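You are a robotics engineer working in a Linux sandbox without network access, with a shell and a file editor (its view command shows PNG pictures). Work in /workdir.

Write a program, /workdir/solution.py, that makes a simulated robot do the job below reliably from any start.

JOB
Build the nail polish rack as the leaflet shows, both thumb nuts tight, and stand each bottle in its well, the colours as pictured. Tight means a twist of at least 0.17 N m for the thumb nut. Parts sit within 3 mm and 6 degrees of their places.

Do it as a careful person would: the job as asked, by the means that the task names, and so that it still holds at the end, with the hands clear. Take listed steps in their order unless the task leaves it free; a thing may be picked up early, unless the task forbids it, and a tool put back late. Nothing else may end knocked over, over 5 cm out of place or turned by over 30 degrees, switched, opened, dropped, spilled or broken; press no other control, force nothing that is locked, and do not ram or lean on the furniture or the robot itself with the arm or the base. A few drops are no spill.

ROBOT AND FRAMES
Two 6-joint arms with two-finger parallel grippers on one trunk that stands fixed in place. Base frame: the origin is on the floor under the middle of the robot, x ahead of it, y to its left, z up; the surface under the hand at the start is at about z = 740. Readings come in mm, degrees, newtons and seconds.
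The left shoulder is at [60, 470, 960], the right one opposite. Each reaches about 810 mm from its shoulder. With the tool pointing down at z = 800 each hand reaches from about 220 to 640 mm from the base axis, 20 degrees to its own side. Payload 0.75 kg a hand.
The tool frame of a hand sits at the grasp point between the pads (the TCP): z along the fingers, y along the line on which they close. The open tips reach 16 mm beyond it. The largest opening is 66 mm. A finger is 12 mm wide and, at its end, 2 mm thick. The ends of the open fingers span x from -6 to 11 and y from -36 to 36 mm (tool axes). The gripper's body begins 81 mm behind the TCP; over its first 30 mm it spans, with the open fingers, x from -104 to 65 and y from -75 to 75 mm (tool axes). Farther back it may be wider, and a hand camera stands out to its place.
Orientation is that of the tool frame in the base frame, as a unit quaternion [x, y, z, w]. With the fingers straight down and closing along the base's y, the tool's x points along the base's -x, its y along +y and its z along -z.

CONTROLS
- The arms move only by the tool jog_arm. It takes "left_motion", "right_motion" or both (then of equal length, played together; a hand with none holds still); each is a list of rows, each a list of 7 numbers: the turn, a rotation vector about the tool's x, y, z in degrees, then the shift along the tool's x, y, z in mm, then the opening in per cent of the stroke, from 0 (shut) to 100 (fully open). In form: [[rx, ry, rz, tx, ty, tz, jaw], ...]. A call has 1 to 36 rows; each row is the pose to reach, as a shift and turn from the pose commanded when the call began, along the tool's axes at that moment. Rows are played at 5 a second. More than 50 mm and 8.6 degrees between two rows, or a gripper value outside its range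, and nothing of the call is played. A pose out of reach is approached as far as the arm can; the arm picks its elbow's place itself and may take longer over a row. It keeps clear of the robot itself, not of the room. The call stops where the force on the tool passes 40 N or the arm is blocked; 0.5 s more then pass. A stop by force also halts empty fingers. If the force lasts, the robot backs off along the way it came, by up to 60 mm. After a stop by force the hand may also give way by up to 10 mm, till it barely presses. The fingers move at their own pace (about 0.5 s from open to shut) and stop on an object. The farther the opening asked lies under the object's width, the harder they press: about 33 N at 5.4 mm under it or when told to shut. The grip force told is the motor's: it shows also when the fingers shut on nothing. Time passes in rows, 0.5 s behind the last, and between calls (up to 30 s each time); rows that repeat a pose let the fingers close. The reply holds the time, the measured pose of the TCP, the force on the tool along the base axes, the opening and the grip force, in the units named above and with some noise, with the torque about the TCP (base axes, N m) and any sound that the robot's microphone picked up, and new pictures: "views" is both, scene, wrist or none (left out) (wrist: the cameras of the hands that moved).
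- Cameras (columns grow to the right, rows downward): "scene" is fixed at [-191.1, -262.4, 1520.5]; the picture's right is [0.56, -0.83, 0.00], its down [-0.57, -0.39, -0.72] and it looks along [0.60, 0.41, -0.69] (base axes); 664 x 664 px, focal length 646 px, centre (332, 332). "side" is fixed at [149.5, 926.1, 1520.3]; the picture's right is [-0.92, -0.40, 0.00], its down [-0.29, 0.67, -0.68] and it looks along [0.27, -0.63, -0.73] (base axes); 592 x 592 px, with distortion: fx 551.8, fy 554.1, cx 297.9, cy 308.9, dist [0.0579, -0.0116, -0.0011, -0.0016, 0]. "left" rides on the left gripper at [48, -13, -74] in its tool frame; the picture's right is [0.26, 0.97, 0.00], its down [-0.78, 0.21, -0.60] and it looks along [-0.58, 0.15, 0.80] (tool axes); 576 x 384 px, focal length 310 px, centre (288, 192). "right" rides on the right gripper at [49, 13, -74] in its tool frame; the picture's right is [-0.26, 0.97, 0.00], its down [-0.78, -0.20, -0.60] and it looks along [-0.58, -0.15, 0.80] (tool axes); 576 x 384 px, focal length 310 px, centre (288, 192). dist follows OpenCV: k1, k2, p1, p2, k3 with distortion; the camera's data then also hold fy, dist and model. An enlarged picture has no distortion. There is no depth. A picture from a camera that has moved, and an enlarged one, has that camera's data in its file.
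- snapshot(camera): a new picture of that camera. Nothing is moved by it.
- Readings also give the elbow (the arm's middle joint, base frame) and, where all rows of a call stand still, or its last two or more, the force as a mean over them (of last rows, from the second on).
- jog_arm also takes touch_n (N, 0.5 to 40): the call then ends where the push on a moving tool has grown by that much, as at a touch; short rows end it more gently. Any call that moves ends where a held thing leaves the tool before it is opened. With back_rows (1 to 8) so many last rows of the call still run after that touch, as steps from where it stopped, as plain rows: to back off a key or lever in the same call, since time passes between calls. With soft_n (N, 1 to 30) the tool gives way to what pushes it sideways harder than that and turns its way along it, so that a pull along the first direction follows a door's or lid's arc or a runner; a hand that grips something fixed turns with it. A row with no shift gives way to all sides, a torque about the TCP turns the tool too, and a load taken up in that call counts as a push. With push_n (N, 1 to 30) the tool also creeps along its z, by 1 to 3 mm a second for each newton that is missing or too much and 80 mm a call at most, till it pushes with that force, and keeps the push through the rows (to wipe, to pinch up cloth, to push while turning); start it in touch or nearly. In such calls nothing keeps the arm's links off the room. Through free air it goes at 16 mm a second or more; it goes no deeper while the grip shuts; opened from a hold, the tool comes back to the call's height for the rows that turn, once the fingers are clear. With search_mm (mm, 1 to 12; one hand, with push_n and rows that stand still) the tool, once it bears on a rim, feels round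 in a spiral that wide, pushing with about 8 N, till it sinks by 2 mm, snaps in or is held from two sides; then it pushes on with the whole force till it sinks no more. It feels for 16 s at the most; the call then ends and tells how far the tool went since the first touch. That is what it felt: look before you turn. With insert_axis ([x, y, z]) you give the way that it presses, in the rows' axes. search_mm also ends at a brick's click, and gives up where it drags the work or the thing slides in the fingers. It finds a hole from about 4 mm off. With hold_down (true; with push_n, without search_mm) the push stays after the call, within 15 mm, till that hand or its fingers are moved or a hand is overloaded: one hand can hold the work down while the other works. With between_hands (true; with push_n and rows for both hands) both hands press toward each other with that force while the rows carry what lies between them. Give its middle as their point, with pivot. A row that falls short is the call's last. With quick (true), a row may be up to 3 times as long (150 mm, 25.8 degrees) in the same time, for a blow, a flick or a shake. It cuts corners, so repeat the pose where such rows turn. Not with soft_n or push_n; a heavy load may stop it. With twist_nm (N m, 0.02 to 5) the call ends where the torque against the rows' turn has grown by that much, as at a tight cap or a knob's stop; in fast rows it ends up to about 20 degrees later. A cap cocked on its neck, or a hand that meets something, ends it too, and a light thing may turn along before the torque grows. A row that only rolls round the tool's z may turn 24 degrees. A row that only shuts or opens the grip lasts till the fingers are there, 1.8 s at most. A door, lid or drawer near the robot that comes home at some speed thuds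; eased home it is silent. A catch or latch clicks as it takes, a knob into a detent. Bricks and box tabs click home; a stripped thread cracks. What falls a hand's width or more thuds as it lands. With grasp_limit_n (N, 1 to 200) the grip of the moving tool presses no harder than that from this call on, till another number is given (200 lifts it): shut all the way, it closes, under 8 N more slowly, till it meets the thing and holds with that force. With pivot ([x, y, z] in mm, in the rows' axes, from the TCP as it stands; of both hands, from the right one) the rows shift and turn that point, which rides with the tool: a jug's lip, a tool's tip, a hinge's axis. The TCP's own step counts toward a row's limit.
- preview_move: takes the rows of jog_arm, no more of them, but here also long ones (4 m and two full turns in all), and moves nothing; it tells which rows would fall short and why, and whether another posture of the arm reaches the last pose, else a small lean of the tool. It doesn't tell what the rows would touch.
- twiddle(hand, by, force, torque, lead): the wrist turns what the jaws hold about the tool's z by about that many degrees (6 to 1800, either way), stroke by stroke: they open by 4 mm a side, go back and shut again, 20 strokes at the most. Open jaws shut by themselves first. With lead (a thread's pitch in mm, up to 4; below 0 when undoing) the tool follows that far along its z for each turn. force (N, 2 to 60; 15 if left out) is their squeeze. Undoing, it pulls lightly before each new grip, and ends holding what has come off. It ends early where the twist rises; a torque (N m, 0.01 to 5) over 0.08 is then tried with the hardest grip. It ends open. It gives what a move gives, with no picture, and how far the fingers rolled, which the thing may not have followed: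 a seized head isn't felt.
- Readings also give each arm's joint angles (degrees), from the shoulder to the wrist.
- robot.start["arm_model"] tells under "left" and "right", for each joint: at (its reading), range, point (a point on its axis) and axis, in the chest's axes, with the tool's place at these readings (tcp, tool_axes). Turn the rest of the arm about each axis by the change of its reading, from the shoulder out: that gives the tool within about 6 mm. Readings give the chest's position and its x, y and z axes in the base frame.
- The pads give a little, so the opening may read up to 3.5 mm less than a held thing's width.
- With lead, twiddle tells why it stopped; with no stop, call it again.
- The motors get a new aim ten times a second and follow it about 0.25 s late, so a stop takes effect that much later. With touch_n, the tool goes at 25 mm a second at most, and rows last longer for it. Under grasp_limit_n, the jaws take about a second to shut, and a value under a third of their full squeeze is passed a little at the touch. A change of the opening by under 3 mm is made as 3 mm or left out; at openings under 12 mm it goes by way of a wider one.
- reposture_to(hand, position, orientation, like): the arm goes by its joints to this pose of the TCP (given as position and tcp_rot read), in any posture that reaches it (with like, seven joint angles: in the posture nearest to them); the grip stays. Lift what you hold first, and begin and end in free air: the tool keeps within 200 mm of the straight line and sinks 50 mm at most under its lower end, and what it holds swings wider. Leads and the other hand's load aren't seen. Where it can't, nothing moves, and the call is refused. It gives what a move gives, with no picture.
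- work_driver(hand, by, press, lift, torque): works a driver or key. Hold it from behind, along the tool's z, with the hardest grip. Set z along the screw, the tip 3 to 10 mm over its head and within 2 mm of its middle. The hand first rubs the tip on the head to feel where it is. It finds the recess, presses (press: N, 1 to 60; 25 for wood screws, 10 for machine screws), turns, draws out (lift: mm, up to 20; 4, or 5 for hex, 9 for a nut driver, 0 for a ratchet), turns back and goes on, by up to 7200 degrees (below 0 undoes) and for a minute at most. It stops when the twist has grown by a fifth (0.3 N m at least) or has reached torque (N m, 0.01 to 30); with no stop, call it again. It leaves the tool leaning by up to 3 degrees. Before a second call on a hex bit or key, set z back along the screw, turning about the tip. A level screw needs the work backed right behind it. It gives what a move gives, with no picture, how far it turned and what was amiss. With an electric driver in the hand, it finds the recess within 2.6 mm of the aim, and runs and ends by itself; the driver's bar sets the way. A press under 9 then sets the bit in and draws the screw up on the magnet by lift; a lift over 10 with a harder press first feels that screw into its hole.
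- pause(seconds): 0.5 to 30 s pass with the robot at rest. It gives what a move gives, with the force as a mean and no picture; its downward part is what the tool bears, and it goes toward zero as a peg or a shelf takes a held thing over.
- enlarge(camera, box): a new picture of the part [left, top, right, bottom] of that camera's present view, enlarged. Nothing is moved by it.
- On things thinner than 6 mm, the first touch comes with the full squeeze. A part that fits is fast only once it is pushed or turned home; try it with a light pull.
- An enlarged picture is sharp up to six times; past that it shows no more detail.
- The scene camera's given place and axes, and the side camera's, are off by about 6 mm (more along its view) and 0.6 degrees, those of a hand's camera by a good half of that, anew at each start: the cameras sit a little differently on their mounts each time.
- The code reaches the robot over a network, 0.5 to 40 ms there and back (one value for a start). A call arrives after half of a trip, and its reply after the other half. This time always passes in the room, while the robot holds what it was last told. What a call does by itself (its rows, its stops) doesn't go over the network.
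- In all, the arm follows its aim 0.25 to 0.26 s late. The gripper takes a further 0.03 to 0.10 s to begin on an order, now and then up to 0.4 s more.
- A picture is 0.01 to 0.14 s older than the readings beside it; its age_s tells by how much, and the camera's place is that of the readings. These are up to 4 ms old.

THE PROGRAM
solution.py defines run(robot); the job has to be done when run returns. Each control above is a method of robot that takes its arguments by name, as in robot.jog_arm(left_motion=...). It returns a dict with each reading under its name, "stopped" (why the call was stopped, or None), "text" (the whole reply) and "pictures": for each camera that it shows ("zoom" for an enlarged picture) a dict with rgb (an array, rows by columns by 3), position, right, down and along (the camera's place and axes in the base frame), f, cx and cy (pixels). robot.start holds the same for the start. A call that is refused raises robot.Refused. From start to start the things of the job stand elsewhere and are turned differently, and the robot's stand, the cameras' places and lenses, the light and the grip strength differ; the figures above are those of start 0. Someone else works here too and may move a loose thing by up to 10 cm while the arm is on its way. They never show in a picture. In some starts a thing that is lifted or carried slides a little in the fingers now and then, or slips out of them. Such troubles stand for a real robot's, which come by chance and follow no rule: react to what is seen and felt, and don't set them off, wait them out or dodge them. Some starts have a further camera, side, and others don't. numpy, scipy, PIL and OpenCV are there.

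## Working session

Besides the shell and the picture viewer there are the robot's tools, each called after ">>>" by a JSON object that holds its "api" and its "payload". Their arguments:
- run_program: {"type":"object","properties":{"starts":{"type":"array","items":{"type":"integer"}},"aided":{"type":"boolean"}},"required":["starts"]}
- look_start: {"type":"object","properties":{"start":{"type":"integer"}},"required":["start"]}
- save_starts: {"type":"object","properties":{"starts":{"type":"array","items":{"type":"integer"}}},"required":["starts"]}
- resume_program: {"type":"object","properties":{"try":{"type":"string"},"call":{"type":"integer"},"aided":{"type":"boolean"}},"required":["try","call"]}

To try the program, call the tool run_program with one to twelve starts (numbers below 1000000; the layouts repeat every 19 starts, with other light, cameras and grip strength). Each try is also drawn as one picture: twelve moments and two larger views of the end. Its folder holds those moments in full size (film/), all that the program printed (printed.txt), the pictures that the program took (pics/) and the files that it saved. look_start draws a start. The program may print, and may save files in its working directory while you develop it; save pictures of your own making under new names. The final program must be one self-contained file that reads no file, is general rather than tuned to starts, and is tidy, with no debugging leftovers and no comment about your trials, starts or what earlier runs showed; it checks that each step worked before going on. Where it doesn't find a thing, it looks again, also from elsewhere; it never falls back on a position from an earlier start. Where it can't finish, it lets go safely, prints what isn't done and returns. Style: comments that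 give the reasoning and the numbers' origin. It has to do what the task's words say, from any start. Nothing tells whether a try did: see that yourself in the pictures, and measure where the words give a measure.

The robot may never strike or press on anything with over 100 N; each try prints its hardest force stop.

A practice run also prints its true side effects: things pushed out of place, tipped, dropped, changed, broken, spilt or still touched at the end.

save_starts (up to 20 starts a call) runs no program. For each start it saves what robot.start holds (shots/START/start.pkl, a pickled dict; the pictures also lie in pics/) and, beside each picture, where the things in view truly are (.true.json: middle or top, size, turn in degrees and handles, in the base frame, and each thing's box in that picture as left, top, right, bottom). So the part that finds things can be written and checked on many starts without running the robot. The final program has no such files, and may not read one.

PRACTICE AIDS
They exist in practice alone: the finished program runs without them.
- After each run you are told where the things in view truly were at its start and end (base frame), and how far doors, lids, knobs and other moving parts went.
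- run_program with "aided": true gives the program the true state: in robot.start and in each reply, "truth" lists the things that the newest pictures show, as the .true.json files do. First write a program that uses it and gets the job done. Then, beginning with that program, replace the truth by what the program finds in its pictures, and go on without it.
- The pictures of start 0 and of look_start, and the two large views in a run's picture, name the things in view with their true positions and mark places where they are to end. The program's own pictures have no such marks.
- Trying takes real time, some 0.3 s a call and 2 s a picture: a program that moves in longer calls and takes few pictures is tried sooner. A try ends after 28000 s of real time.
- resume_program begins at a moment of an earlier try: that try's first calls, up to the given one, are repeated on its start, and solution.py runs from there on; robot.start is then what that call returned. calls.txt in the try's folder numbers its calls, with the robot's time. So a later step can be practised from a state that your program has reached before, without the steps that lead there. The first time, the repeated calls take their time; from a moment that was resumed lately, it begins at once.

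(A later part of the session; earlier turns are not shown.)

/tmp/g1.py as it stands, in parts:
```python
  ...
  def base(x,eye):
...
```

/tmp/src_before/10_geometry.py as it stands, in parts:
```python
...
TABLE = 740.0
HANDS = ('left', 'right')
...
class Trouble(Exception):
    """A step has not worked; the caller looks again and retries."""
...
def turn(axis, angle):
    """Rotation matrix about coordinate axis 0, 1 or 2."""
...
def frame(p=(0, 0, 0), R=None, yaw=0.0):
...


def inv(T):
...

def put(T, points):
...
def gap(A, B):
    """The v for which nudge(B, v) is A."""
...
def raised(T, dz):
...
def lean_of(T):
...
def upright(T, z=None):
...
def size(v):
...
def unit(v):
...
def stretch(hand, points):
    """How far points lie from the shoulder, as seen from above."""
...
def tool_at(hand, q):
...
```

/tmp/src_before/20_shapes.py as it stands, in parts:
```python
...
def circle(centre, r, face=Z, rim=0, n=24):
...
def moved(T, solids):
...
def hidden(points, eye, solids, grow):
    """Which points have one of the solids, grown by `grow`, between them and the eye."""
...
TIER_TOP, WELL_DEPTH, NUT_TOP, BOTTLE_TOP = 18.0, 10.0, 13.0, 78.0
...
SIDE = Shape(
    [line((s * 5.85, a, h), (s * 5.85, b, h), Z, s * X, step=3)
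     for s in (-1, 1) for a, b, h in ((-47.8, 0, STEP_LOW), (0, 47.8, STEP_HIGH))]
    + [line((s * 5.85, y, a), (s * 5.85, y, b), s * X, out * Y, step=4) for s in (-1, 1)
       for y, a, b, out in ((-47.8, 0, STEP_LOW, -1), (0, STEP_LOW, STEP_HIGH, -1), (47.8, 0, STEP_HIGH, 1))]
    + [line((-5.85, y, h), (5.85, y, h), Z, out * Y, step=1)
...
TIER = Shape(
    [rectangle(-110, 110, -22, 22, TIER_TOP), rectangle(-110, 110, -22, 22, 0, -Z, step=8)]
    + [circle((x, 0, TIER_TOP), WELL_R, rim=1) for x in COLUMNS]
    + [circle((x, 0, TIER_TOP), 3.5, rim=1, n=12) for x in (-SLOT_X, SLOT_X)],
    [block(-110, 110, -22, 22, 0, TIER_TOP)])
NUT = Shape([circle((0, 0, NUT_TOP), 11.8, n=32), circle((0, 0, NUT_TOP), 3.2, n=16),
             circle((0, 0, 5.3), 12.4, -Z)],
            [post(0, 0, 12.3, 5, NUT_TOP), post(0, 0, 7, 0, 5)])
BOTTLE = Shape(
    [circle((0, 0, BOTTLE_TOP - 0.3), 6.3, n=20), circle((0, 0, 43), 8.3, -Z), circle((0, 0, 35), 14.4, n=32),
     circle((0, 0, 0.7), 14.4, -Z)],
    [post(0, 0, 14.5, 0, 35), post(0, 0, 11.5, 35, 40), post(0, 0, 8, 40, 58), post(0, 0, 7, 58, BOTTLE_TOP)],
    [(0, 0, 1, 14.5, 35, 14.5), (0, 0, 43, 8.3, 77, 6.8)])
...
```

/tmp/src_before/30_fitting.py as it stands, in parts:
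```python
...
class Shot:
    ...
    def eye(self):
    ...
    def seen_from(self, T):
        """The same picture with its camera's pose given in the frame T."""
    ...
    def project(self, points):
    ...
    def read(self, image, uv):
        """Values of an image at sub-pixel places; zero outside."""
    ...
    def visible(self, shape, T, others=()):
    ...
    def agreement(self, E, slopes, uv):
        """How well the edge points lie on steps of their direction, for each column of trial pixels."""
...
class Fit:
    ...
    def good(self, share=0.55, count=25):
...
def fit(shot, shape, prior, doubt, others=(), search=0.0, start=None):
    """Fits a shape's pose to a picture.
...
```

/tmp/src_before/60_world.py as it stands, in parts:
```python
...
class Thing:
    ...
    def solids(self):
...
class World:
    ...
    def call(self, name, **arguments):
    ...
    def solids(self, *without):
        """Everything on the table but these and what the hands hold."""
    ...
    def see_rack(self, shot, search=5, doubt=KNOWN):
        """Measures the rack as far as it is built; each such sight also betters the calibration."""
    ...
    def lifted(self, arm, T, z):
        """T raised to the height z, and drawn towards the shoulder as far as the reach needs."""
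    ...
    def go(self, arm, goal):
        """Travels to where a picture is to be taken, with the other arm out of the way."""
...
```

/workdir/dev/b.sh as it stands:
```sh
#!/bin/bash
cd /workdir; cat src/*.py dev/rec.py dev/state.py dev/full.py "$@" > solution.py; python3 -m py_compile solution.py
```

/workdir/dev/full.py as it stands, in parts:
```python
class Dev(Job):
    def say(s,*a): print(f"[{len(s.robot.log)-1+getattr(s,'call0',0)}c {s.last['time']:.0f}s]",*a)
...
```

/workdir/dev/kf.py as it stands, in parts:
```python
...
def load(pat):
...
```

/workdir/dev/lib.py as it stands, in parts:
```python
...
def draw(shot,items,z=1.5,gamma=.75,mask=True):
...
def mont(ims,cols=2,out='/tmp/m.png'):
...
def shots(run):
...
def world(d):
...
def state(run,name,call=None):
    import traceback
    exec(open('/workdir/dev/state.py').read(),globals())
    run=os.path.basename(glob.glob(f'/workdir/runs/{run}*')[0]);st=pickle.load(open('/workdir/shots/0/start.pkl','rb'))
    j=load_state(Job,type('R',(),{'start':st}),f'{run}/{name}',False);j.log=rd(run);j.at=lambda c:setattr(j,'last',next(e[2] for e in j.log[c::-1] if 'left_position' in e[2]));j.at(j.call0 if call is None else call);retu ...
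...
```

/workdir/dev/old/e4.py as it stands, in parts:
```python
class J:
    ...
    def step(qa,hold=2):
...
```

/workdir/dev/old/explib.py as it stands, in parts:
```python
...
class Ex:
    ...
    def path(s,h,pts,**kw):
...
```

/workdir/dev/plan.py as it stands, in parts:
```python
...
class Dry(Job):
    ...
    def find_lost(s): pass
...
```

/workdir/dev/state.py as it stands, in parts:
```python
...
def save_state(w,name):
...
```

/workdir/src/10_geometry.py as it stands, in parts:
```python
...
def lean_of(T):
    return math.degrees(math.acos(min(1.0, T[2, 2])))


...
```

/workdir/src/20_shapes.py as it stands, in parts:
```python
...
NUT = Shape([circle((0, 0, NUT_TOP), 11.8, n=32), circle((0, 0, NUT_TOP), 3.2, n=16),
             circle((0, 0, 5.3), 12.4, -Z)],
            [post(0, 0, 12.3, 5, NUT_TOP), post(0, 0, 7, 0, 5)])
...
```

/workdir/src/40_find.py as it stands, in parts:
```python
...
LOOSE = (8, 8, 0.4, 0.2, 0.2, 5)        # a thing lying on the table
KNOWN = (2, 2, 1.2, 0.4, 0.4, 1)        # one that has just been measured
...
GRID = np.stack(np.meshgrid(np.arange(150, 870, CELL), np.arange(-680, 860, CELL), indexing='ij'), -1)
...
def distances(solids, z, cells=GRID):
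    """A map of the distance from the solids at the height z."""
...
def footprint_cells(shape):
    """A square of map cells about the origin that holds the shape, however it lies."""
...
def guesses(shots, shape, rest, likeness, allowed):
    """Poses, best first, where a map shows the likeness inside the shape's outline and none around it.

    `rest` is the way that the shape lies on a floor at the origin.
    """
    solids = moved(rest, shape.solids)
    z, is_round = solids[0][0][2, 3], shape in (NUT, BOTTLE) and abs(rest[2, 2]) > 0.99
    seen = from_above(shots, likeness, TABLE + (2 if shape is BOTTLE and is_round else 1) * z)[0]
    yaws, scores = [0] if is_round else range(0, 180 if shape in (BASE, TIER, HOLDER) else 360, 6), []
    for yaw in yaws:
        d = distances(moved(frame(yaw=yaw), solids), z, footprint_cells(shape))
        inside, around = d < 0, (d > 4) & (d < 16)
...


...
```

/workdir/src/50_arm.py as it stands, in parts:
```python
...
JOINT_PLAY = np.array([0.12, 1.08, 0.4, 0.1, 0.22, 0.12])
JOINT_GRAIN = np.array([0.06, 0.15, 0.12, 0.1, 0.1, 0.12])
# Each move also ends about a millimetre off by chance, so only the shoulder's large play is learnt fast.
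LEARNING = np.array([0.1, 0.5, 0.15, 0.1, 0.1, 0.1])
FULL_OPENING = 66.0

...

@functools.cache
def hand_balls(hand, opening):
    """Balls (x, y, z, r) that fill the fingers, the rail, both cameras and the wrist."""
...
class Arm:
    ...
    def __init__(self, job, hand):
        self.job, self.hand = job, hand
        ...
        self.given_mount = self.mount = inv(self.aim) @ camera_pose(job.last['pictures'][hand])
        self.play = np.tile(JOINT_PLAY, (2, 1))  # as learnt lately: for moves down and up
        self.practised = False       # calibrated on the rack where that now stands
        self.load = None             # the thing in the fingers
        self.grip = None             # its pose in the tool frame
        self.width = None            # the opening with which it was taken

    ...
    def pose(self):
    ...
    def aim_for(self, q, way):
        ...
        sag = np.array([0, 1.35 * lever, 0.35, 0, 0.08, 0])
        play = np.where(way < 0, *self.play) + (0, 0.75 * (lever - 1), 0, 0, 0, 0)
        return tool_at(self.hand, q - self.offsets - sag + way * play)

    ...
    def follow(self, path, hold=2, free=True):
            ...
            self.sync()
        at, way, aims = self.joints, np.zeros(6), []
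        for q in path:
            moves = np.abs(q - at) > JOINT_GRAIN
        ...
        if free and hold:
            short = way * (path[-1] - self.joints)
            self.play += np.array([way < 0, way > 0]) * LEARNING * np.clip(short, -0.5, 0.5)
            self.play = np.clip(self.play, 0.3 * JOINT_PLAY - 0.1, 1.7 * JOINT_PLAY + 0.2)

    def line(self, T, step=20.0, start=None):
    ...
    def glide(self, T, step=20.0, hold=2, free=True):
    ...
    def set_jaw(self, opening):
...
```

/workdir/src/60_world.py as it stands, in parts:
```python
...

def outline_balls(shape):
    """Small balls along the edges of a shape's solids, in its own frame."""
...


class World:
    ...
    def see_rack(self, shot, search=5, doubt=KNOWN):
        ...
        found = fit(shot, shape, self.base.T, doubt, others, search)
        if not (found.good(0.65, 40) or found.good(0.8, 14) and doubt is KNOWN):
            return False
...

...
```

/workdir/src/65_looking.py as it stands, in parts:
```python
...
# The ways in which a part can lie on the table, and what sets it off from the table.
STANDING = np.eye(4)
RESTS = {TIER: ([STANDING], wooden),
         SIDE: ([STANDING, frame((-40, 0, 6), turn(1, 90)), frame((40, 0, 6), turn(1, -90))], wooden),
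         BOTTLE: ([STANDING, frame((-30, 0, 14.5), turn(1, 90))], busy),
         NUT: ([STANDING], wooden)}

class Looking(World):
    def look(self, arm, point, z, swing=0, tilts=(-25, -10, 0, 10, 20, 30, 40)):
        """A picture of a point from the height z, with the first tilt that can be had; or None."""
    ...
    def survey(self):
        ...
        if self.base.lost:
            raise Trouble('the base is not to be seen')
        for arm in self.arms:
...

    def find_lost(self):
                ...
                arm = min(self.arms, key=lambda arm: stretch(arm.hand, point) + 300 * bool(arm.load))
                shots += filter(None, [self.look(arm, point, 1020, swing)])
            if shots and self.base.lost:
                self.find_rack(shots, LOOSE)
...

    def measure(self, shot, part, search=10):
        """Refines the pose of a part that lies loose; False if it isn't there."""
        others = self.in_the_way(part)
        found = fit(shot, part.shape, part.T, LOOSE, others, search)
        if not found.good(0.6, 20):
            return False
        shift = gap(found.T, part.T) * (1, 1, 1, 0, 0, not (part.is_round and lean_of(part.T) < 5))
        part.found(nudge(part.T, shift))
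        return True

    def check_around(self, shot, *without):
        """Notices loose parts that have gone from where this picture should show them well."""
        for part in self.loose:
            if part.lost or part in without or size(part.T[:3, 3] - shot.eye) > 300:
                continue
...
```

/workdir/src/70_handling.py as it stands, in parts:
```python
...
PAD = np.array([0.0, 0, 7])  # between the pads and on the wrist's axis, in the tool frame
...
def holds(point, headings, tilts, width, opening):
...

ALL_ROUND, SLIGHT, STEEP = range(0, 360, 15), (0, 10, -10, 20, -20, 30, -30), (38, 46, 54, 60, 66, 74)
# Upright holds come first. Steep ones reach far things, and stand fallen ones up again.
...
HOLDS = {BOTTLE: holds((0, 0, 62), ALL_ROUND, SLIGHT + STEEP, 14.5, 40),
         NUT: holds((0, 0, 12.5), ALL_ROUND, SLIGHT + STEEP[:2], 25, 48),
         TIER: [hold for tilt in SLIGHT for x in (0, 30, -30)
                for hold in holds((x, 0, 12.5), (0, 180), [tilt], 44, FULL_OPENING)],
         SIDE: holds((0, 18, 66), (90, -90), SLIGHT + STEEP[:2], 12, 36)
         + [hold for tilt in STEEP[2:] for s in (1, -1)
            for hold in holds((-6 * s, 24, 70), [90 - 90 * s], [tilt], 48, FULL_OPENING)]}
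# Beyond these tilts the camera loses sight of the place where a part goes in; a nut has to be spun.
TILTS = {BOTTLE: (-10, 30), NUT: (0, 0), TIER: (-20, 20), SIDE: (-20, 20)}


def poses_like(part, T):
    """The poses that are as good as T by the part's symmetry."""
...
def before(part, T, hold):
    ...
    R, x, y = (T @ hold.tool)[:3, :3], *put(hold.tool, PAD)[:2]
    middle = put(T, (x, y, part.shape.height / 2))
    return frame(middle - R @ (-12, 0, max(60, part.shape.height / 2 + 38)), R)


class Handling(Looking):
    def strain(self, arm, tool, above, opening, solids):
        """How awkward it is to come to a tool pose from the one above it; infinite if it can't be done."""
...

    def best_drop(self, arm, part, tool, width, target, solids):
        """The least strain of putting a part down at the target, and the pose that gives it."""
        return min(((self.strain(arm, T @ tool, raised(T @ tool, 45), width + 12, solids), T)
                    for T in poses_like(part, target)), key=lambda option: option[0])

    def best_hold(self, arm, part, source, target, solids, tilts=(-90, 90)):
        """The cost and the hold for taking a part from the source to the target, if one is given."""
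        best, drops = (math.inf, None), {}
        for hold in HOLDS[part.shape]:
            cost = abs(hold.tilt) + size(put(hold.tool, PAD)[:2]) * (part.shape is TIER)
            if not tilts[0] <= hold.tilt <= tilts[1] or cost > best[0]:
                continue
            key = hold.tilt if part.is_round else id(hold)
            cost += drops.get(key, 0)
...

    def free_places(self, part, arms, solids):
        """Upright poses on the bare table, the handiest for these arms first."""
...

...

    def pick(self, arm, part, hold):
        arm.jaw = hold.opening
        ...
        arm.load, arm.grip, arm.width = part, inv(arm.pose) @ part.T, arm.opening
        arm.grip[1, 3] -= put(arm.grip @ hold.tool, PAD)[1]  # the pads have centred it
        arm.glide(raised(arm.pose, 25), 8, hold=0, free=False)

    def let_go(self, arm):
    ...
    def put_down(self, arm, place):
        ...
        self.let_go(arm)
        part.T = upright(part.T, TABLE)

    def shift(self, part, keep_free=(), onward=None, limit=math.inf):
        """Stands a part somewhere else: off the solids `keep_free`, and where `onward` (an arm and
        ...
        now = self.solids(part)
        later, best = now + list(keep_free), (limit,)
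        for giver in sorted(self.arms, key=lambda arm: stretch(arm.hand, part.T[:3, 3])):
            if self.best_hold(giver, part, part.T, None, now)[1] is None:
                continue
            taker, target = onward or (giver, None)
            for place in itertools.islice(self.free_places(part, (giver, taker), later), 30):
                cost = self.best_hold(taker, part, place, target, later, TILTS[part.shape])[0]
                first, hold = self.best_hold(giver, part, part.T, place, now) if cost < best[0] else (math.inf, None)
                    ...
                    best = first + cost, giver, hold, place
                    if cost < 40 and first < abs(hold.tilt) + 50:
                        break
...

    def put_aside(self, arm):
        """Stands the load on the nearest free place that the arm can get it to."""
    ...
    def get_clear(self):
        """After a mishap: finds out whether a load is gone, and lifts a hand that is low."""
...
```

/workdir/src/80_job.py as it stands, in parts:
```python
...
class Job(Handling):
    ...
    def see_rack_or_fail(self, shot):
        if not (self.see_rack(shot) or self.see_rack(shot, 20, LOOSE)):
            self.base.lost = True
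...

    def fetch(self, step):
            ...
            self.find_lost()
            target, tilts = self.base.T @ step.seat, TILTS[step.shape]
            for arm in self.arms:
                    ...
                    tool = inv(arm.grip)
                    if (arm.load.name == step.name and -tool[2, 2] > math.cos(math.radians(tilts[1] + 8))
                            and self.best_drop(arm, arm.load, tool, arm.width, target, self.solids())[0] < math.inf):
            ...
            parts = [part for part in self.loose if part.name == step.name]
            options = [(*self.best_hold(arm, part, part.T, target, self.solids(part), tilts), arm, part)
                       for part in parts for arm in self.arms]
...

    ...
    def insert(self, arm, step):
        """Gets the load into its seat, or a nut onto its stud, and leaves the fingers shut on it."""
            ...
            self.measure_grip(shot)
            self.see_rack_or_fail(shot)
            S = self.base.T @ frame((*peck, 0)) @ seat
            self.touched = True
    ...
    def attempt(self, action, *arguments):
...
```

```bash
cd /workdir; cat > /tmp/ed.py <<'EOF'
import sys;sys.path.insert(0,'/workdir/dev');from sub import *
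sub('20_shapes.py',
("""             circle((0, 0, 5.3), 12.4, -Z)],""","""             circle((0, 0, 5.3), 12.4, -Z), circle((0, 0, 0), 6.8, -Z), circle((0, 0, 0), 3.2, -Z, 1, n=16)],"""))
sub('50_arm.py',
("""# Each move also ends about a millimetre off by chance, so only the shoulder's large play is learnt fast.
LEARNING = np.array([0.1, 0.5, 0.15, 0.1, 0.1, 0.1])
""",""),
("""        self.play = np.tile(JOINT_PLAY, (2, 1))  # as learnt lately: for moves down and up
""","""        self.play = JOINT_PLAY
        self.bias = np.zeros(6)      # how far the joints have lately come to rest beyond their aims
"""),
("play = np.where(way < 0, *self.play) + (0, 0.75 * (lever - 1), 0, 0, 0, 0)","play = self.play + (0, 0.75 * (lever - 1), 0, 0, 0, 0)"),
("q - self.offsets - sag + way * play","q - self.offsets - sag - self.bias + way * play"),
("""        at, way, aims = self.joints, np.zeros(6), []
""","""        # The bias wanders as the arm travels, so what was learnt fades with the distance.
        self.bias *= math.exp(-size(gap(tool_at(self.hand, path[-1]), self.pose)[:3]) / 400)
        at, way, aims = self.joints, np.zeros(6), []
"""),
("""            short = way * (path[-1] - self.joints)
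            self.play += np.array([way < 0, way > 0]) * LEARNING * np.clip(short, -0.5, 0.5)
            self.play = np.clip(self.play, 0.3 * JOINT_PLAY - 0.1, 1.7 * JOINT_PLAY + 0.2)
""","""            miss = self.joints - path[-1]
            # A joint that has moved unasked was first dragged through its play.
            dragged = np.sign(miss) * (way == 0) * (np.abs(miss) > JOINT_GRAIN)
            miss = np.clip(miss * (way + dragged != 0) + dragged * self.play, -1, 1)
            self.bias = np.clip(self.bias + 0.6 * miss, -2, 2)
            self.play = np.clip(self.play - 0.06 * (way + dragged) * miss, 0.3 * JOINT_PLAY, 2.2 * JOINT_PLAY)
"""))
sub('60_world.py',
("if not (found.good(0.65, 40) or found.good(0.8, 14) and doubt is KNOWN):","if not (found.good(0.65, 40) or doubt is KNOWN and (found.good(0.55, 25) or found.good(0.8, 12))):"),
("def outline_balls(shape):","@functools.cache\ndef outline_balls(shape):"))
sub('65_looking.py',
("""STANDING = np.eye(4)
""","""STANDING, ON_RIM, UPSIDE_DOWN = np.eye(4), frame((-9, 0, 12.3), turn(1, 90)), frame(NUT_TOP * Z, turn(1, 180))
"""),
("NUT: ([STANDING], wooden)}","NUT: ([STANDING, UPSIDE_DOWN, ON_RIM], wooden)}"),
("""                shots += filter(None, [self.look(arm, point, 1020, swing)])
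""","""                shots += filter(None, [self.look(arm, point, 1000, swing)])
                for shot in shots[-1:] if not self.base.lost else ():
                    self.check_around(shot)  # what has fallen may have knocked over its neighbours
"""),
("""        found = fit(shot, part.shape, part.T, LOOSE, others, search)
        if not found.good(0.6, 20):
            return False
""","""        found = fit(shot, part.shape, part.T, LOOSE, others, search)
        if part.shape is NUT and abs(part.T[2, 2]) > 0.9:  # from afar a nut looks much the same either way up
            turned = fit(shot, NUT, part.T @ UPSIDE_DOWN, LOOSE, others, search)
            if turned.good(max(0.6, found.share + 0.1), 20):
                part.found(frame(turned.T[:3, 3], (part.T @ UPSIDE_DOWN)[:3, :3]))
                raise Trouble('the nut lies the other way up')
        if not found.good(0.6, 20):
            return False
"""),
("size(part.T[:3, 3] - shot.eye) > 300","size(part.T[:3, 3] - shot.eye) > 400"))
sub('40_find.py',("TABLE + (2 if shape is BOTTLE and is_round else 1) * z)","TABLE + (2 if shape is BOTTLE and is_round else 1) * z)"))
sub('70_handling.py',
("(38, 46, 54, 60, 66, 74)","(38, 42, 46, 50, 53, 56, 60, 66, 74)"),
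("""         NUT: holds((0, 0, 12.5), ALL_ROUND, SLIGHT + STEEP[:2], 25, 48),
""","""         NUT: holds((0, 0, 12.5), ALL_ROUND, SLIGHT, 25, 48) + holds((0, 0, 14), ALL_ROUND, STEEP[:3], 25, 44)
         + holds((0, 0, -0.5), ALL_ROUND, (-134,), 25, 44),
"""),
("SLIGHT + STEEP[:2], 12, 36)","SLIGHT + STEEP[:3], 12, 36)"),
("for tilt in STEEP[2:] for s in (1, -1)","for tilt in STEEP[3:] for s in (1, -1)"),
("""# Beyond these tilts the camera loses sight of the place where a part goes in; a nut has to be spun.
TILTS = {BOTTLE: (-10, 30), NUT: (0, 0), TIER: (-20, 20), SIDE: (-20, 20)}
""","""# Beyond these tilts the camera loses sight of the place where a part goes in; a nut has to be spun.
MOST_TILT = {BOTTLE: 30, NUT: 0, TIER: 20, SIDE: 20}
"""),
("""    middle = put(T, (x, y, part.shape.height / 2))
""","""    middle = put(T, (x, y, part.shape.height / 2))
    # Drawn back from a far hold at its full tilt, the wrist would come out straight.
    excess = max(0, math.acos(np.clip(-R[2, 2], -1, 1)) - math.radians(45))
    R = cv2.Rodrigues(excess * unit(np.cross(Z, R[:, 2])))[0] @ R
"""),
("solids, tilts=(-90, 90)):","solids, most_tilt=180):"),
("""            if not tilts[0] <= hold.tilt <= tilts[1] or cost > best[0]:""","""            # At the ends of the range the camera sees little of a well, or looks down the bottle's length.
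            cost += 40 * (part.shape is BOTTLE and most_tilt < 45 and not -10 <= hold.tilt <= 20)
            if abs(hold.tilt) > most_tilt or cost > best[0]:"""))
cut('70_handling.py',"    def best_drop(","    def best_hold(",'''    def best_drop(self, arm, part, tool, width, target, solids):
        """The least strain of putting a part down at the target, and the pose that gives it."""
        best = math.inf, target
        for T in poses_like(part, target):
            cost = self.strain(arm, T @ tool, raised(T @ tool, 45), width + 12, solids)
            if cost < best[0]:  # the camera has to see the part as it goes in
                outline = put(raised(T, 12), outline_balls(part.shape)[::3, :3])
                cost += 40 * hidden(outline, (T @ tool @ arm.mount)[:3, 3], solids, 3).mean()
            if cost < best[0]:
                best = cost, T
        return best

''')
cut('70_handling.py',"    def free_places(","    def pick(",'''    def free_places(self, part, arms, solids, rest=STANDING):
        """Poses on the bare table, the handiest for these arms first."""
        room = np.minimum(distances(solids, TABLE + 8), 12 - distances(self.table, TABLE)).astype(np.float32)
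        cost = np.linalg.norm(GRID - part.T[:2, 3], axis=2) / 250
        for arm in arms:
            cost += np.maximum(np.abs(stretch(arm.hand, GRID) - 430) - 80, 0) / 40
        yaws, costs = [0] if part.is_round and rest is STANDING else range(0, 180 if part.shape is TIER else 360, 30), []
        for yaw in yaws:
            outline = distances(moved(frame(yaw=yaw) @ rest, part.shape.solids), 8, footprint_cells(part.shape)) < 0
            margin = cv2.erode(room, outline.astype(np.uint8))
            costs.append(np.where(margin > 22, cost + np.maximum(50 - margin, 0) / 15, np.inf))
        costs = np.array(costs)
        while np.isfinite(costs.min()):
            k, i, j = np.unravel_index(costs.argmin(), costs.shape)
            yield frame((*GRID[i, j], TABLE), yaw=yaws[k]) @ rest
            costs[k][np.linalg.norm(GRID - GRID[i, j], axis=2) < 30] = np.inf

    def slid_grips(self, view, shape, grip, others):
        """The likeliest poses of a load that may have slid and swung between the pads."""
        shifts = np.array(list(itertools.product(np.arange(-10, 10.1, 0.8), (-0.5, 0, 0.5), np.arange(-12, 18))))
        slopes, options = view.slopes(1.8), []
        for angle in np.arange(-24, 24.1, 1.5):
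            T = frame(PAD, turn(1, angle)) @ frame(-PAD) @ grip
            E = view.visible(shape, T, others)
            if len(E) > 15:
                E = E[::1 + len(E) // 120]
                score = view.agreement(E, slopes, view.project(E[:, None, :3] + shifts)) * (1 - abs(angle) / 100)
                options.append((score.max(), frame(shifts[score.argmax()]) @ T))
        return [T for _, T in sorted(options, key=lambda option: -option[0])[:4]]

    def measure_grip(self, shot):
        """Finds how the load lies in the fingers."""
        arm = shot.arm
        view, shape, doubt = shot.seen_from(shot.tool), arm.load.shape, (3, 1, 2, 0.8, 3, 0.8)
        others = moved(inv(shot.tool), self.solids())
        found = fit(view, shape, arm.grip, doubt, others, 3)
        for T in [arm.first_grip, *self.slid_grips(view, shape, arm.grip, others)] if found.share < 0.88 else ():
            other = fit(view, shape, T, doubt, others)
            if other.good(max(found.share + 0.04, 0.65), 20):
                found = other
        if found.good(0.55, 15):
            arm.grip = found.T
        return found

''')
sub('70_handling.py',
("""  # the pads have centred it
""","""  # the pads have centred it
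        arm.first_grip = arm.grip
"""),
("""        part.T = upright(part.T, TABLE)
""","""        part.T = frame((*part.T[:2, 3], place[2, 3]), place[:3, :3])
"""),
("""        later, best = now + list(keep_free), (limit,)
""","""        later, best = now + list(keep_free), (limit,)
        # A hand low over the table tilts by 45 degrees either way, so a nut is turned over in two goes.
        rest, most_tilt = (ON_RIM, 46) if lean_of(part.T) > 135 else (STANDING, MOST_TILT[part.shape])
"""),
("taker, target = onward or (giver, None)","taker, target = onward if onward and rest is STANDING else (giver, None)"),
("(giver, taker), later), 30):","(giver, taker), later, rest), 30):"),
("later, TILTS[part.shape])","later, most_tilt)"),
("if cost < 40 and first <","if cost < 40 + 46 * (rest is ON_RIM) and first <"))
sub('50_arm.py',("""        self.width = None ""","""        self.first_grip = None       # that pose when it was taken
        self.width = None """))
sub('10_geometry.py',("math.acos(min(1.0, T[2, 2]))","math.acos(np.clip(T[2, 2], -1, 1))"))
sub('80_job.py',
("target, tilts = self.base.T @ step.seat, TILTS[step.shape]","target, most = self.base.T @ step.seat, MOST_TILT[step.shape]"),
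("math.radians(tilts[1] + 8)","math.radians(most + 8)"),
("self.solids(part), tilts), arm, part)","self.solids(part), most), arm, part)"),
("if not (self.see_rack(shot) or self.see_rack(shot, 20, LOOSE)):","if shot is None or not (self.see_rack(shot) or self.see_rack(shot, 20, LOOSE)):"),
("""            self.see_rack_or_fail(shot)
            S = self""","""            if not self.see_rack(shot):  # the load may hide most of it
                self.see_rack_or_fail(self.look(arm, self.base.T[:3, 3], 1040))
                self.go(arm, self.base.T @ aside @ seat @ inv(arm.grip))
            S = self"""))
EOF
python3 /tmp/ed.py; cat > /tmp/a.py <<'EOF'
exec(open('/workdir/dev/lib.py').read())
S=shots('031_start71');g0=S[463]['grip']
for c in (463,474,477,490):
    j,arm,sh=world(S[c]);arm.first_grip=g0;g=arm.grip;f=j.measure_grip(sh);print(c,round(f.share,2),f.count,gap(arm.grip,g0))
j=state('031_start75','s_8');p=j.parts[8]
for a in j.arms: r=j.best_hold(a,p,p.T,None,j.solids(p));print(r[0],r[1] and r[1].tilt)
S=shots('031_start64');ims=[]
for c in (311,325,328):
    j,arm,sh=world(S[c]);p=[t for t in j.parts if t.shape is NUT and t.seat is None][0]
    for T in (p.T,p.T@UPSIDE_DOWN):
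        f=fit(sh,NUT,T,LOOSE,(),10);print(c,round(f.share,2),f.count);im=draw(sh,[(NUT,f.T)],z=4,mask=False);u,v=(sh.project(f.T[:3,3])*4).astype(int);ims.append(im[v-150:v+150,u-130:u+130])
mont(ims,6)
EOF
python3 /tmp/a.py
```

```text
463 0.88 66 [ 0.64 -1.21  0.57  1.07  0.69  0.  ]
474 0.79 15 [ 1.08 -1.23  1.11  0.91  0.87  0.  ]
477 0.88 65 [-1.36 -0.06  0.57  0.1  -1.41  0.  ]
490 0.91 67 [-1.5   0.04  0.51  0.01 -1.65 -0.  ]
inf None
91.86534913925072 53
311 0.97 56
311 0.38 29
325 0.42 24
325 0.87 68
328 0.89 50
328 0.91 68
```

View /tmp/m.png

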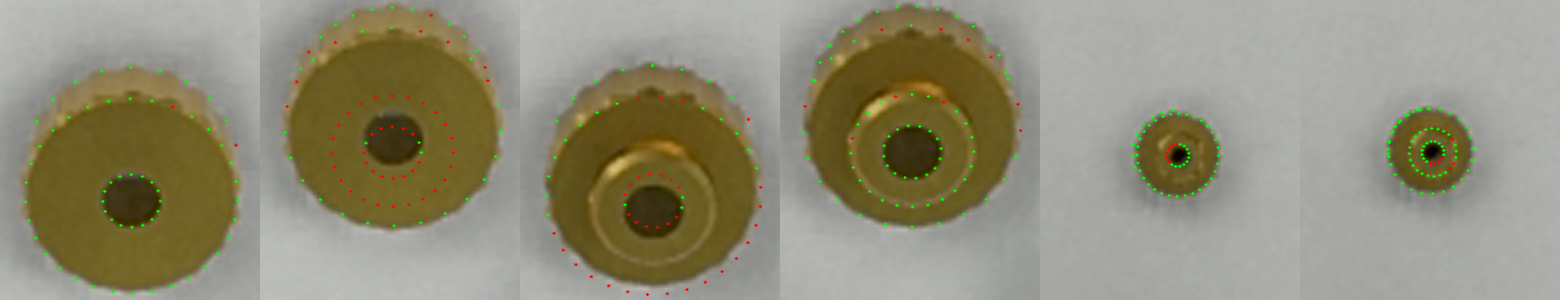

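```bash
cd /workdir; (python3 dev/plan.py 0 1 2 3 4 5 6 7 8 9 > /tmp/p1.txt 2>&1 & python3 dev/plan.py 10 11 12 13 14 15 16 17 18 > /tmp/p2.txt 2>&1; wait); cat /tmp/p1.txt /tmp/p2.txt | sed 's/>([0-9,-]*)/>/g'
cat > dev/e2.py <<'EOF'

def truth_of(w,part,near):
    t=w.robot.snapshot(camera='scene').get('truth',[])+w.robot.snapshot(camera='left').get('truth',[])+w.robot.snapshot(camera='right').get('truth',[])
    t=[x for x in t if part.name.split()[-1 if part.shape is not BOTTLE else 0] in x['name']]
    x=min(t,key=lambda x:size(np.array(x['centre'][:2])-near),default=None);return x and (x['centre'],x['yaw'],x['tilt'])
def drop(w,part,tilt=0):
    w.find_lost()
    c,hold,arm=min([(*w.best_hold(a,part,part.T,None,w.solids(part)),a) for a in w.arms],key=lambda o:o[0])
    p=part.T[:2,3].copy();w.pick(arm,part,hold);T=raised(arm.pose,75);arm.glide(T,25,hold=0)
    if tilt: arm.glide(T@frame(R=turn(1,tilt)),25)
    part.T=arm.pose@arm.grip;part.lost=True;arm.load=arm.grip=None;arm.set_jaw(66);w.call('pause',seconds=2);arm.glide(w.lifted(arm,arm.pose,960),25)
    w.say('DROPPED',part.name,p,truth_of(w,part,p))
def right_it(w,part):
    for _ in range(4):
        w.find_lost();w.say('found',part.T[:3,3],round(lean_of(part.T)))
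        if part.shape is NUT:
            arm=min(w.arms,key=lambda a:stretch(a.hand,part.T[:3,3]));w.measure(w.look(arm,part.T[:3,3],830),part)
        if lean_of(part.T)<5: break
        if not w.shift(part): raise Trouble('no hold')
    w.say('RIGHTED',part.name,part.T[:2,3],truth_of(w,part,part.T[:2,3]))
def main(robot):
    w=Dev(robot);w.attempt(w.survey);w.find_lost()
    def near(shape): return sorted([p for p in w.parts if p.shape is shape],key=lambda p:min(abs(stretch(h,p.T[:3,3])-430) for h in HANDS))
    for k,(part,tilt) in enumerate([(near(BOTTLE)[0],0),(near(NUT)[0],0),(near(NUT)[0],-50),(near(BOTTLE)[1],0),(near(TIER)[0],0),(near(SIDE)[0],0)]):
        try:
            save_state(w,f'd_{k}');drop(w,part,tilt);save_state(w,f'r_{k}')
            for n in range(3):
                try: right_it(w,part);break
                except Trouble as e:
                    w.say('TROUBLE',e);w.get_clear()
                    for a in w.arms:
                        if a.load: w.put_aside(a)
                    if 'not to be seen' in str(e): raise
        except Trouble as e:
            w.say('GAVE UP',e)
            for p in [p for p in w.parts if p.lost]: p.found(frame((2000,0,740)))
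    w.say('END')
EOF
dev/b.sh dev/e2.py
```

```text
0 21s 547 0.2 17 Lsid Lsid Ltie Ltie Lthu Lthu20> Lthu Rblu10 Rpur20 Lbla30> Lbla Rora Ryel10 Rgre20 Rred Rpin Lwhi10
1 60s 563 1.5 20 Lsid Lsid Ltie Ltie Lthu Lthu Lblu10 Rpur> Lpur Rbla> Lbla Rora> Lora Ryel10> Lyel Rgre> Lgre Rred10 Rpin20 Lwhi
2 82s 546 0.1 25 SLIDEl0(420,140,0;46) Lsid Lsid Ltie Ltie Lthu-10> Lthu Lthu20> Lthu Rblu20> Lblu Rpur> Lpur Rbla> Lbla Rora> Lora Lyel10 Lgre10 Rred> Lred Rpin> Lpin Rwhi30> Lwhi
3 72s 546 0.1 23 Lblu> Lthu> SLIDEl0(360,90,0;157) Lsid Lsid Ltie Ltie Lthu Lthu Lblu Rpur20 Lbla30> Lbla Rora38> Lora Lyel20 Rgre> Lgre10 Rred20 Rpin> Lpin10 Rwhi> Lwhi10
4 54s 546 0.1 22 Lwhi> SLIDEl0(400,190,0;234) Lsid Lsid Ltie Ltie Lthu Lthu Rblu30> Lblu Lpur Rbla> Lbla Lora Ryel> Lyel Rgre> Lgre Lred10 Rpin> Lpin Lwhi
5 29s 540 0.0 19 Rbla> Lthu> SLIDEl0(290,100,0;113) Lsid Lsid Ltie Ltie Lthu Lthu Rblu> Lblu Rpur20 Rbla10 Lora Ryel20 Rgre10 Rred20 Rpin20 Rwhi
6 13s 540 0.0 20 SLIDEl0(350,90,0;95) Lsid Lsid Ltie Ltie Lthu Lthu Rblu10 Rpur20 Lbla20 Rora20 Ryel> Lyel10 Lgre53> Lgre Rred20 Rpin> Lpin10 Rwhi20> Lwhi10
7 24s 556 0.9 27 Rthu> Lthu> SLIDEl10(390,150,12;225) Lsid10 Lsid20 Ltie Ltie Lthu Rthu> Lthu Rblu> Lblu Rpur> Lpur Rbla20 Rora> Lora Ryel30> Lyel Rgre> Lgre Rred60> Lred Rpin10> Lpin10 Rwhi30> Lwhi
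8 30s 541 0.0 23 SLIDEl0(350,140,0;120) Lsid10 Lsid10 Ltie Ltie Lthu Lthu-20> Lthu Lblu46> Lblu Rpur30> Lpur Rbla> Lbla Rora20> Lora Ryel> Lyel Rgre20 Rred> Lred10 Rpin20 Lwhi20
9 53s 546 0.0 25 Rpur> Lthu> SLIDEl0(340,130,0;166) Lsid Lsid Ltie Ltie Lthu Lthu38> Lthu Rblu> Lblu10 Rpur> Lpur10 Rbla> Lbla10 Rora> Lora10 Ryel> Lyel Rgre20 Rred> Lred10 Rpin20 Rwhi10
10 64s 557 1.0 24 Lthu> SLIDEl0(360,130,-25;146) Lsid Lsid Ltie Ltie Lthu Lthu Rblu> Lblu10 Rpur20 Lbla Rora> Lora Ryel> Lyel Rgre> Lgre Rred> Lred Rpin20> Lpin Rwhi20> Lwhi
11 57s 559 1.2 24 Lthu> SLIDEl0(400,110,25;166) Lsid Lsid Ltie Ltie Lthu Rthu> Lthu Rblu30> Lblu Rpur> Lpur Rbla> Lbla Rora> Lora Ryel> Lyel Rgre> Lgre Rred10 Rpin20 Rwhi20
12 40s 619 11.9 17 Lsid Lsid20 Ltie Ltie Lthu Lthu> Rthu Rblu20 Rpur20 Rbla Rora10> Lora Ryel Rgre Rred20 Rpin Rwhi
13 84s 543 0.0 20 Lthu> SLIDEl0(310,110,0;134) Lsid Lsid Ltie Ltie Lthu Lthu Rblu> Lblu Rpur> Lpur Rbla20 Rora> Lora Ryel20 Rgre10 Rred20 Rpin20 Rwhi
14 85s 540 0.0 26 Ryel> Ltie> Rthu> Lthu> SLIDEl20(350,90,0;256) Lsid20 Lsid-30> Lsid Ltie Ltie Rthu Lthu Rblu10 Rpur20 Rbla20> Lbla10 Rora20 Ryel> Lyel10 Rgre> Lgre10 Rred20 Rpin> Lpin10 Rwhi> Lwhi10
15 43s 546 0.1 22 Lthu> SLIDEl0(330,120,0;148) Lsid Lsid Ltie Ltie Lthu Lthu42> Lthu Lblu20 Rpur> Lpur10 Rbla20 Rora> Lora10 Ryel> Lyel10 Rgre20 Rred> Lred10 Rpin20 Rwhi10
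16 61s 546 0.1 22 Lred> Rgre> Lpur> SLIDEl10(330,120,0;157) Lsid Lsid Ltie Ltie Lthu Lthu10> Lthu Rblu> Lblu Lpur Rbla20 Lora20 Ryel> Lyel10 Rgre20 Lred Rpin20 Rwhi10
17 13s 558 1.0 17 Lthu> SLIDEl0(370,20,-25;91) Lsid Lsid Ltie Ltie Lthu Lthu Rblu Rpur10 Rbla20 Rora Ryel10 Rgre20 Rred Rpin20 Rwhi20
18 40s 541 0.0 25 Lthu> Lthu> Lwhi> SLIDEl0(350,140,0;207) Lsid Lsid10 Ltie Ltie Lthu Lthu Rblu> Lblu Rpur> Lpur Rbla53> Lbla Rora> Lora Ryel> Lyel Rgre20 Rred46> Lred10 Rpin20 Lwhi
```

>>> {"api": "run_program", "payload": {"starts": [58,62,69,70], "aided": true}}

```text
start 58: the program ran to its end; ended at 166 s after 88 calls; force stops 0; side effects: none; picture: runs/032_start58/film.png
truly, at the start (base frame, mm): rack base middle [419.0, 106.0, 751.0], turned -3.0 degrees; stepped rack side middle [440.0, 310.0, 804.0], turned -96.0 degrees; rack tier middle [362.0, 379.0, 749.0], turned 2.0 degrees; stepped rack side middle [433.0, 244.0, 804.0], turned -96.0 degrees; rack tier middle [475.0, 513.0, 749.0], turned -8.0 degrees; red nail polish middle [409.0, -48.0, 779.0], turned -128.0 degrees; pink nail polish middle [492.0, -123.0, 779.0], turned 110.0 degrees; white nail polish middle [236.0, 153.0, 779.0], turned 39.0 degrees; orange nail polish middle [391.0, -146.0, 779.0], turned 167.0 degrees; yellow nail polish middle [508.0, -67.0, 779.0], turned 81.0 degrees; green nail polish middle [404.0, -205.0, 779.0], turned 106.0 degrees; blue nail polish middle [323.0, -60.0, 779.0], turned 64.0 degrees; purple nail polish middle [302.0, -189.0, 779.0], turned -109.0 degrees; black nail polish middle [255.0, -368.0, 779.0], turned -159.0 degrees; thumb nut middle [263.0, 231.0, 746.0], turned -65.0 degrees; thumb nut middle [315.0, 250.0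, 746.0], turned 14.0 degrees
truly, at the end (base frame, mm): rack base middle [419.0, 106.0, 751.0], turned -3.0 degrees; stepped rack side middle [440.0, 310.0, 804.0], turned -96.0 degrees; rack tier middle [362.0, 379.0, 749.0], turned 2.0 degrees; stepped rack side middle [433.0, 244.0, 804.0], turned -96.0 degrees; rack tier middle [475.0, 513.0, 749.0], turned -8.0 degrees; red nail polish middle [409.0, -48.0, 779.0], turned -128.0 degrees; pink nail polish middle [492.0, -123.0, 779.0], turned 110.0 degrees; white nail polish middle [236.0, 153.0, 779.0], turned 39.0 degrees; orange nail polish middle [391.0, -146.0, 779.0], turned 167.0 degrees; yellow nail polish middle [508.0, -67.0, 779.0], turned 81.0 degrees; green nail polish middle [404.0, -205.0, 779.0], turned 106.0 degrees; blue nail polish middle [323.0, -60.0, 779.0], turned 64.0 degrees; purple nail polish middle [302.0, -189.0, 779.0], turned -109.0 degrees; black nail polish middle [255.0, -368.0, 779.0], turned -159.0 degrees; thumb nut middle [263.0, 231.0, 746.0], turned -65.0 degrees; thumb nut middle [315.0, 250.0, 746.0], turned 14.0 degrees

real 160

start 62: the program ran to its end; ended at 229 s after 151 calls; force stops 0; side effects: none; picture: runs/032_start62/film.png
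truly, at the start (base frame, mm): rack base middle [403.0, 100.0, 751.0], turned -90.0 degrees; stepped rack side middle [496.0, 341.0, 804.0], turned -90.0 degrees; rack tier middle [299.0, 386.0, 749.0], turned 11.0 degrees; stepped rack side middle [495.0, 275.0, 804.0], turned -90.0 degrees; rack tier middle [419.0, 527.0, 749.0], turned 29.0 degrees; red nail polish middle [453.0, -218.0, 779.0], turned -2.0 degrees; pink nail polish middle [531.0, -91.0, 779.0], turned 92.0 degrees; white nail polish middle [321.0, -101.0, 779.0], turned 134.0 degrees; orange nail polish middle [255.0, -53.0, 779.0], turned 62.0 degrees; yellow nail polish middle [386.0, -236.0, 779.0], turned 55.0 degrees; green nail polish middle [406.0, -108.0, 779.0], turned -51.0 degrees; blue nail polish middle [526.0, -272.0, 779.0], turned -15.0 degrees; purple nail polish middle [357.0, -314.0, 779.0], turned 71.0 degrees; black nail polish middle [251.0, 32.0, 779.0], turned 167.0 degrees; thumb nut middle [261.0, 157.0, 746.0], turned 177.0 degrees; thumb nut middle [285.0, 278.0, 746.0], turned 9.0 degrees
truly, at the end (base frame, mm): rack base middle [403.0, 100.0, 751.0], turned -90.0 degrees; stepped rack side middle [494.0, 341.0, 804.0], turned -90.0 degrees; rack tier middle [299.0, 386.0, 749.0], turned 11.0 degrees; stepped rack side middle [495.0, 275.0, 804.0], turned -90.0 degrees; rack tier middle [411.0, 527.0, 749.0], turned 26.0 degrees; red nail polish middle [453.0, -218.0, 779.0], turned -2.0 degrees; pink nail polish middle [531.0, -91.0, 779.0], turned 92.0 degrees; white nail polish middle [323.0, -99.0, 779.0], turned 134.0 degrees; orange nail polish middle [256.0, -54.0, 779.0], turned 62.0 degrees; yellow nail polish middle [386.0, -236.0, 779.0], turned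 55.0 degrees; green nail polish middle [406.0, -108.0, 779.0], turned -51.0 degrees; blue nail polish middle [526.0, -272.0, 779.0], turned -15.0 degrees; purple nail polish middle [357.0, -314.0, 779.0], turned 71.0 degrees; black nail polish middle [251.0, 32.0, 779.0], turned 167.0 degrees; thumb nut middle [305.0, 706.0, 746.0], turned -135.0 degrees; thumb nut middle [285.0, 278.0, 746.0], turned 9.0 degrees
[151c 225s] END
real 215

start 69: the program ran to its end; ended at 206 s after 138 calls; force stops 0; side effects: none; picture: runs/032_start69/film.png
truly, at the start (base frame, mm): rack base middle [344.0, 20.0, 751.0], turned -121.0 degrees; stepped rack side middle [410.0, 286.0, 804.0], turned -88.0 degrees; rack tier middle [301.0, 361.0, 749.0], turned 6.0 degrees; stepped rack side middle [413.0, 220.0, 804.0], turned -88.0 degrees; rack tier middle [352.0, 505.0, 749.0], turned 139.0 degrees; red nail polish middle [241.0, -311.0, 779.0], turned -41.0 degrees; pink nail polish middle [486.0, -402.0, 779.0], turned -57.0 degrees; white nail polish middle [392.0, -237.0, 779.0], turned 24.0 degrees; orange nail polish middle [238.0, -208.0, 779.0], turned -34.0 degrees; yellow nail polish middle [283.0, -436.0, 779.0], turned -107.0 degrees; green nail polish middle [342.0, -166.0, 779.0], turned -41.0 degrees; blue nail polish middle [457.0, -311.0, 779.0], turned 14.0 degrees; purple nail polish middle [683.0, -292.0, 779.0], turned 46.0 degrees; black nail polish middle [467.0, -153.0, 779.0], turned 174.0 degrees; thumb nut middle [521.0, 96.0, 746.0], turned -83.0 degrees; thumb nut middle [568.0, 246.0, 746.0], turned 145.0 degrees
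truly, at the end (base frame, mm): rack base middle [344.0, 20.0, 751.0], turned -121.0 degrees; stepped rack side middle [410.0, 286.0, 804.0], turned -88.0 degrees; rack tier middle [301.0, 361.0, 749.0], turned 6.0 degrees; stepped rack side middle [413.0, 220.0, 804.0], turned -88.0 degrees; rack tier middle [352.0, 505.0, 749.0], turned 139.0 degrees; red nail polish middle [241.0, -311.0, 779.0], turned -41.0 degrees; pink nail polish middle [486.0, -402.0, 779.0], turned -56.0 degrees; white nail polish middle [392.0, -237.0, 779.0], turned 24.0 degrees; orange nail polish middle [238.0, -208.0, 779.0], turned -34.0 degrees; yellow nail polish middle [283.0, -436.0, 779.0], turned -107.0 degrees; green nail polish middle [342.0, -166.0, 779.0], turned -41.0 degrees; blue nail polish middle [456.0, -311.0, 779.0], turned 14.0 degrees; purple nail polish middle [683.0, -292.0, 779.0], turned 46.0 degrees; black nail polish middle [467.0, -153.0, 779.0], turned 174.0 degrees; thumb nut middle [496.0, 128.0, 746.0], turned 153.0 degrees; thumb nut middle [613.0, 206.0, 754.0], turned -38.0 degrees
[138c 206s] END
real 203

start 70: the program ran to its end; ended at 226 s after 129 calls; force stops 0; side effects: none; picture: runs/032_start70/film.png
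truly, at the start (base frame, mm): rack base middle [443.0, 122.0, 751.0], turned -89.0 degrees; stepped rack side middle [476.0, 362.0, 804.0], turned -91.0 degrees; rack tier middle [290.0, 314.0, 749.0], turned 5.0 degrees; stepped rack side middle [475.0, 296.0, 804.0], turned -91.0 degrees; rack tier middle [385.0, 607.0, 749.0], turned 175.0 degrees; red nail polish middle [389.0, -190.0, 779.0], turned -120.0 degrees; pink nail polish middle [360.0, -58.0, 779.0], turned -163.0 degrees; white nail polish middle [230.0, -259.0, 779.0], turned -101.0 degrees; orange nail polish middle [232.0, -165.0, 779.0], turned -1.0 degrees; yellow nail polish middle [486.0, -168.0, 779.0], turned 28.0 degrees; green nail polish middle [403.0, -129.0, 779.0], turned -36.0 degrees; blue nail polish middle [345.0, -282.0, 779.0], turned -160.0 degrees; purple nail polish middle [410.0, -58.0, 779.0], turned 103.0 degrees; black nail polish middle [471.0, -231.0, 779.0], turned 3.0 degrees; thumb nut middle [239.0, -47.0, 746.0], turned -34.0 degrees; thumb nut middle [297.0, 55.0, 746.0], turned -151.0 degrees
truly, at the end (base frame, mm): rack base middle [443.0, 122.0, 751.0], turned -89.0 degrees; stepped rack side middle [476.0, 362.0, 804.0], turned -91.0 degrees; rack tier middle [290.0, 314.0, 749.0], turned 5.0 degrees; stepped rack side middle [475.0, 296.0, 804.0], turned -91.0 degrees; rack tier middle [385.0, 607.0, 749.0], turned 175.0 degrees; red nail polish middle [388.0, -192.0, 779.0], turned -120.0 degrees; pink nail polish middle [360.0, -58.0, 779.0], turned -163.0 degrees; white nail polish middle [230.0, -259.0, 779.0], turned -101.0 degrees; orange nail polish middle [232.0, -165.0, 779.0], turned -1.0 degrees; yellow nail polish middle [486.0, -168.0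, 779.0], turned 28.0 degrees; green nail polish middle [403.0, -129.0, 779.0], turned -36.0 degrees; blue nail polish middle [345.0, -282.0, 779.0], turned -160.0 degrees; purple nail polish middle [410.0, -58.0, 779.0], turned 103.0 degrees; black nail polish middle [471.0, -231.0, 779.0], turned 3.0 degrees; thumb nut middle [232.0, -117.0, 746.0], turned 9.0 degrees; thumb nut middle [297.0, 55.0, 746.0], turned -151.0 degrees

real 187
```

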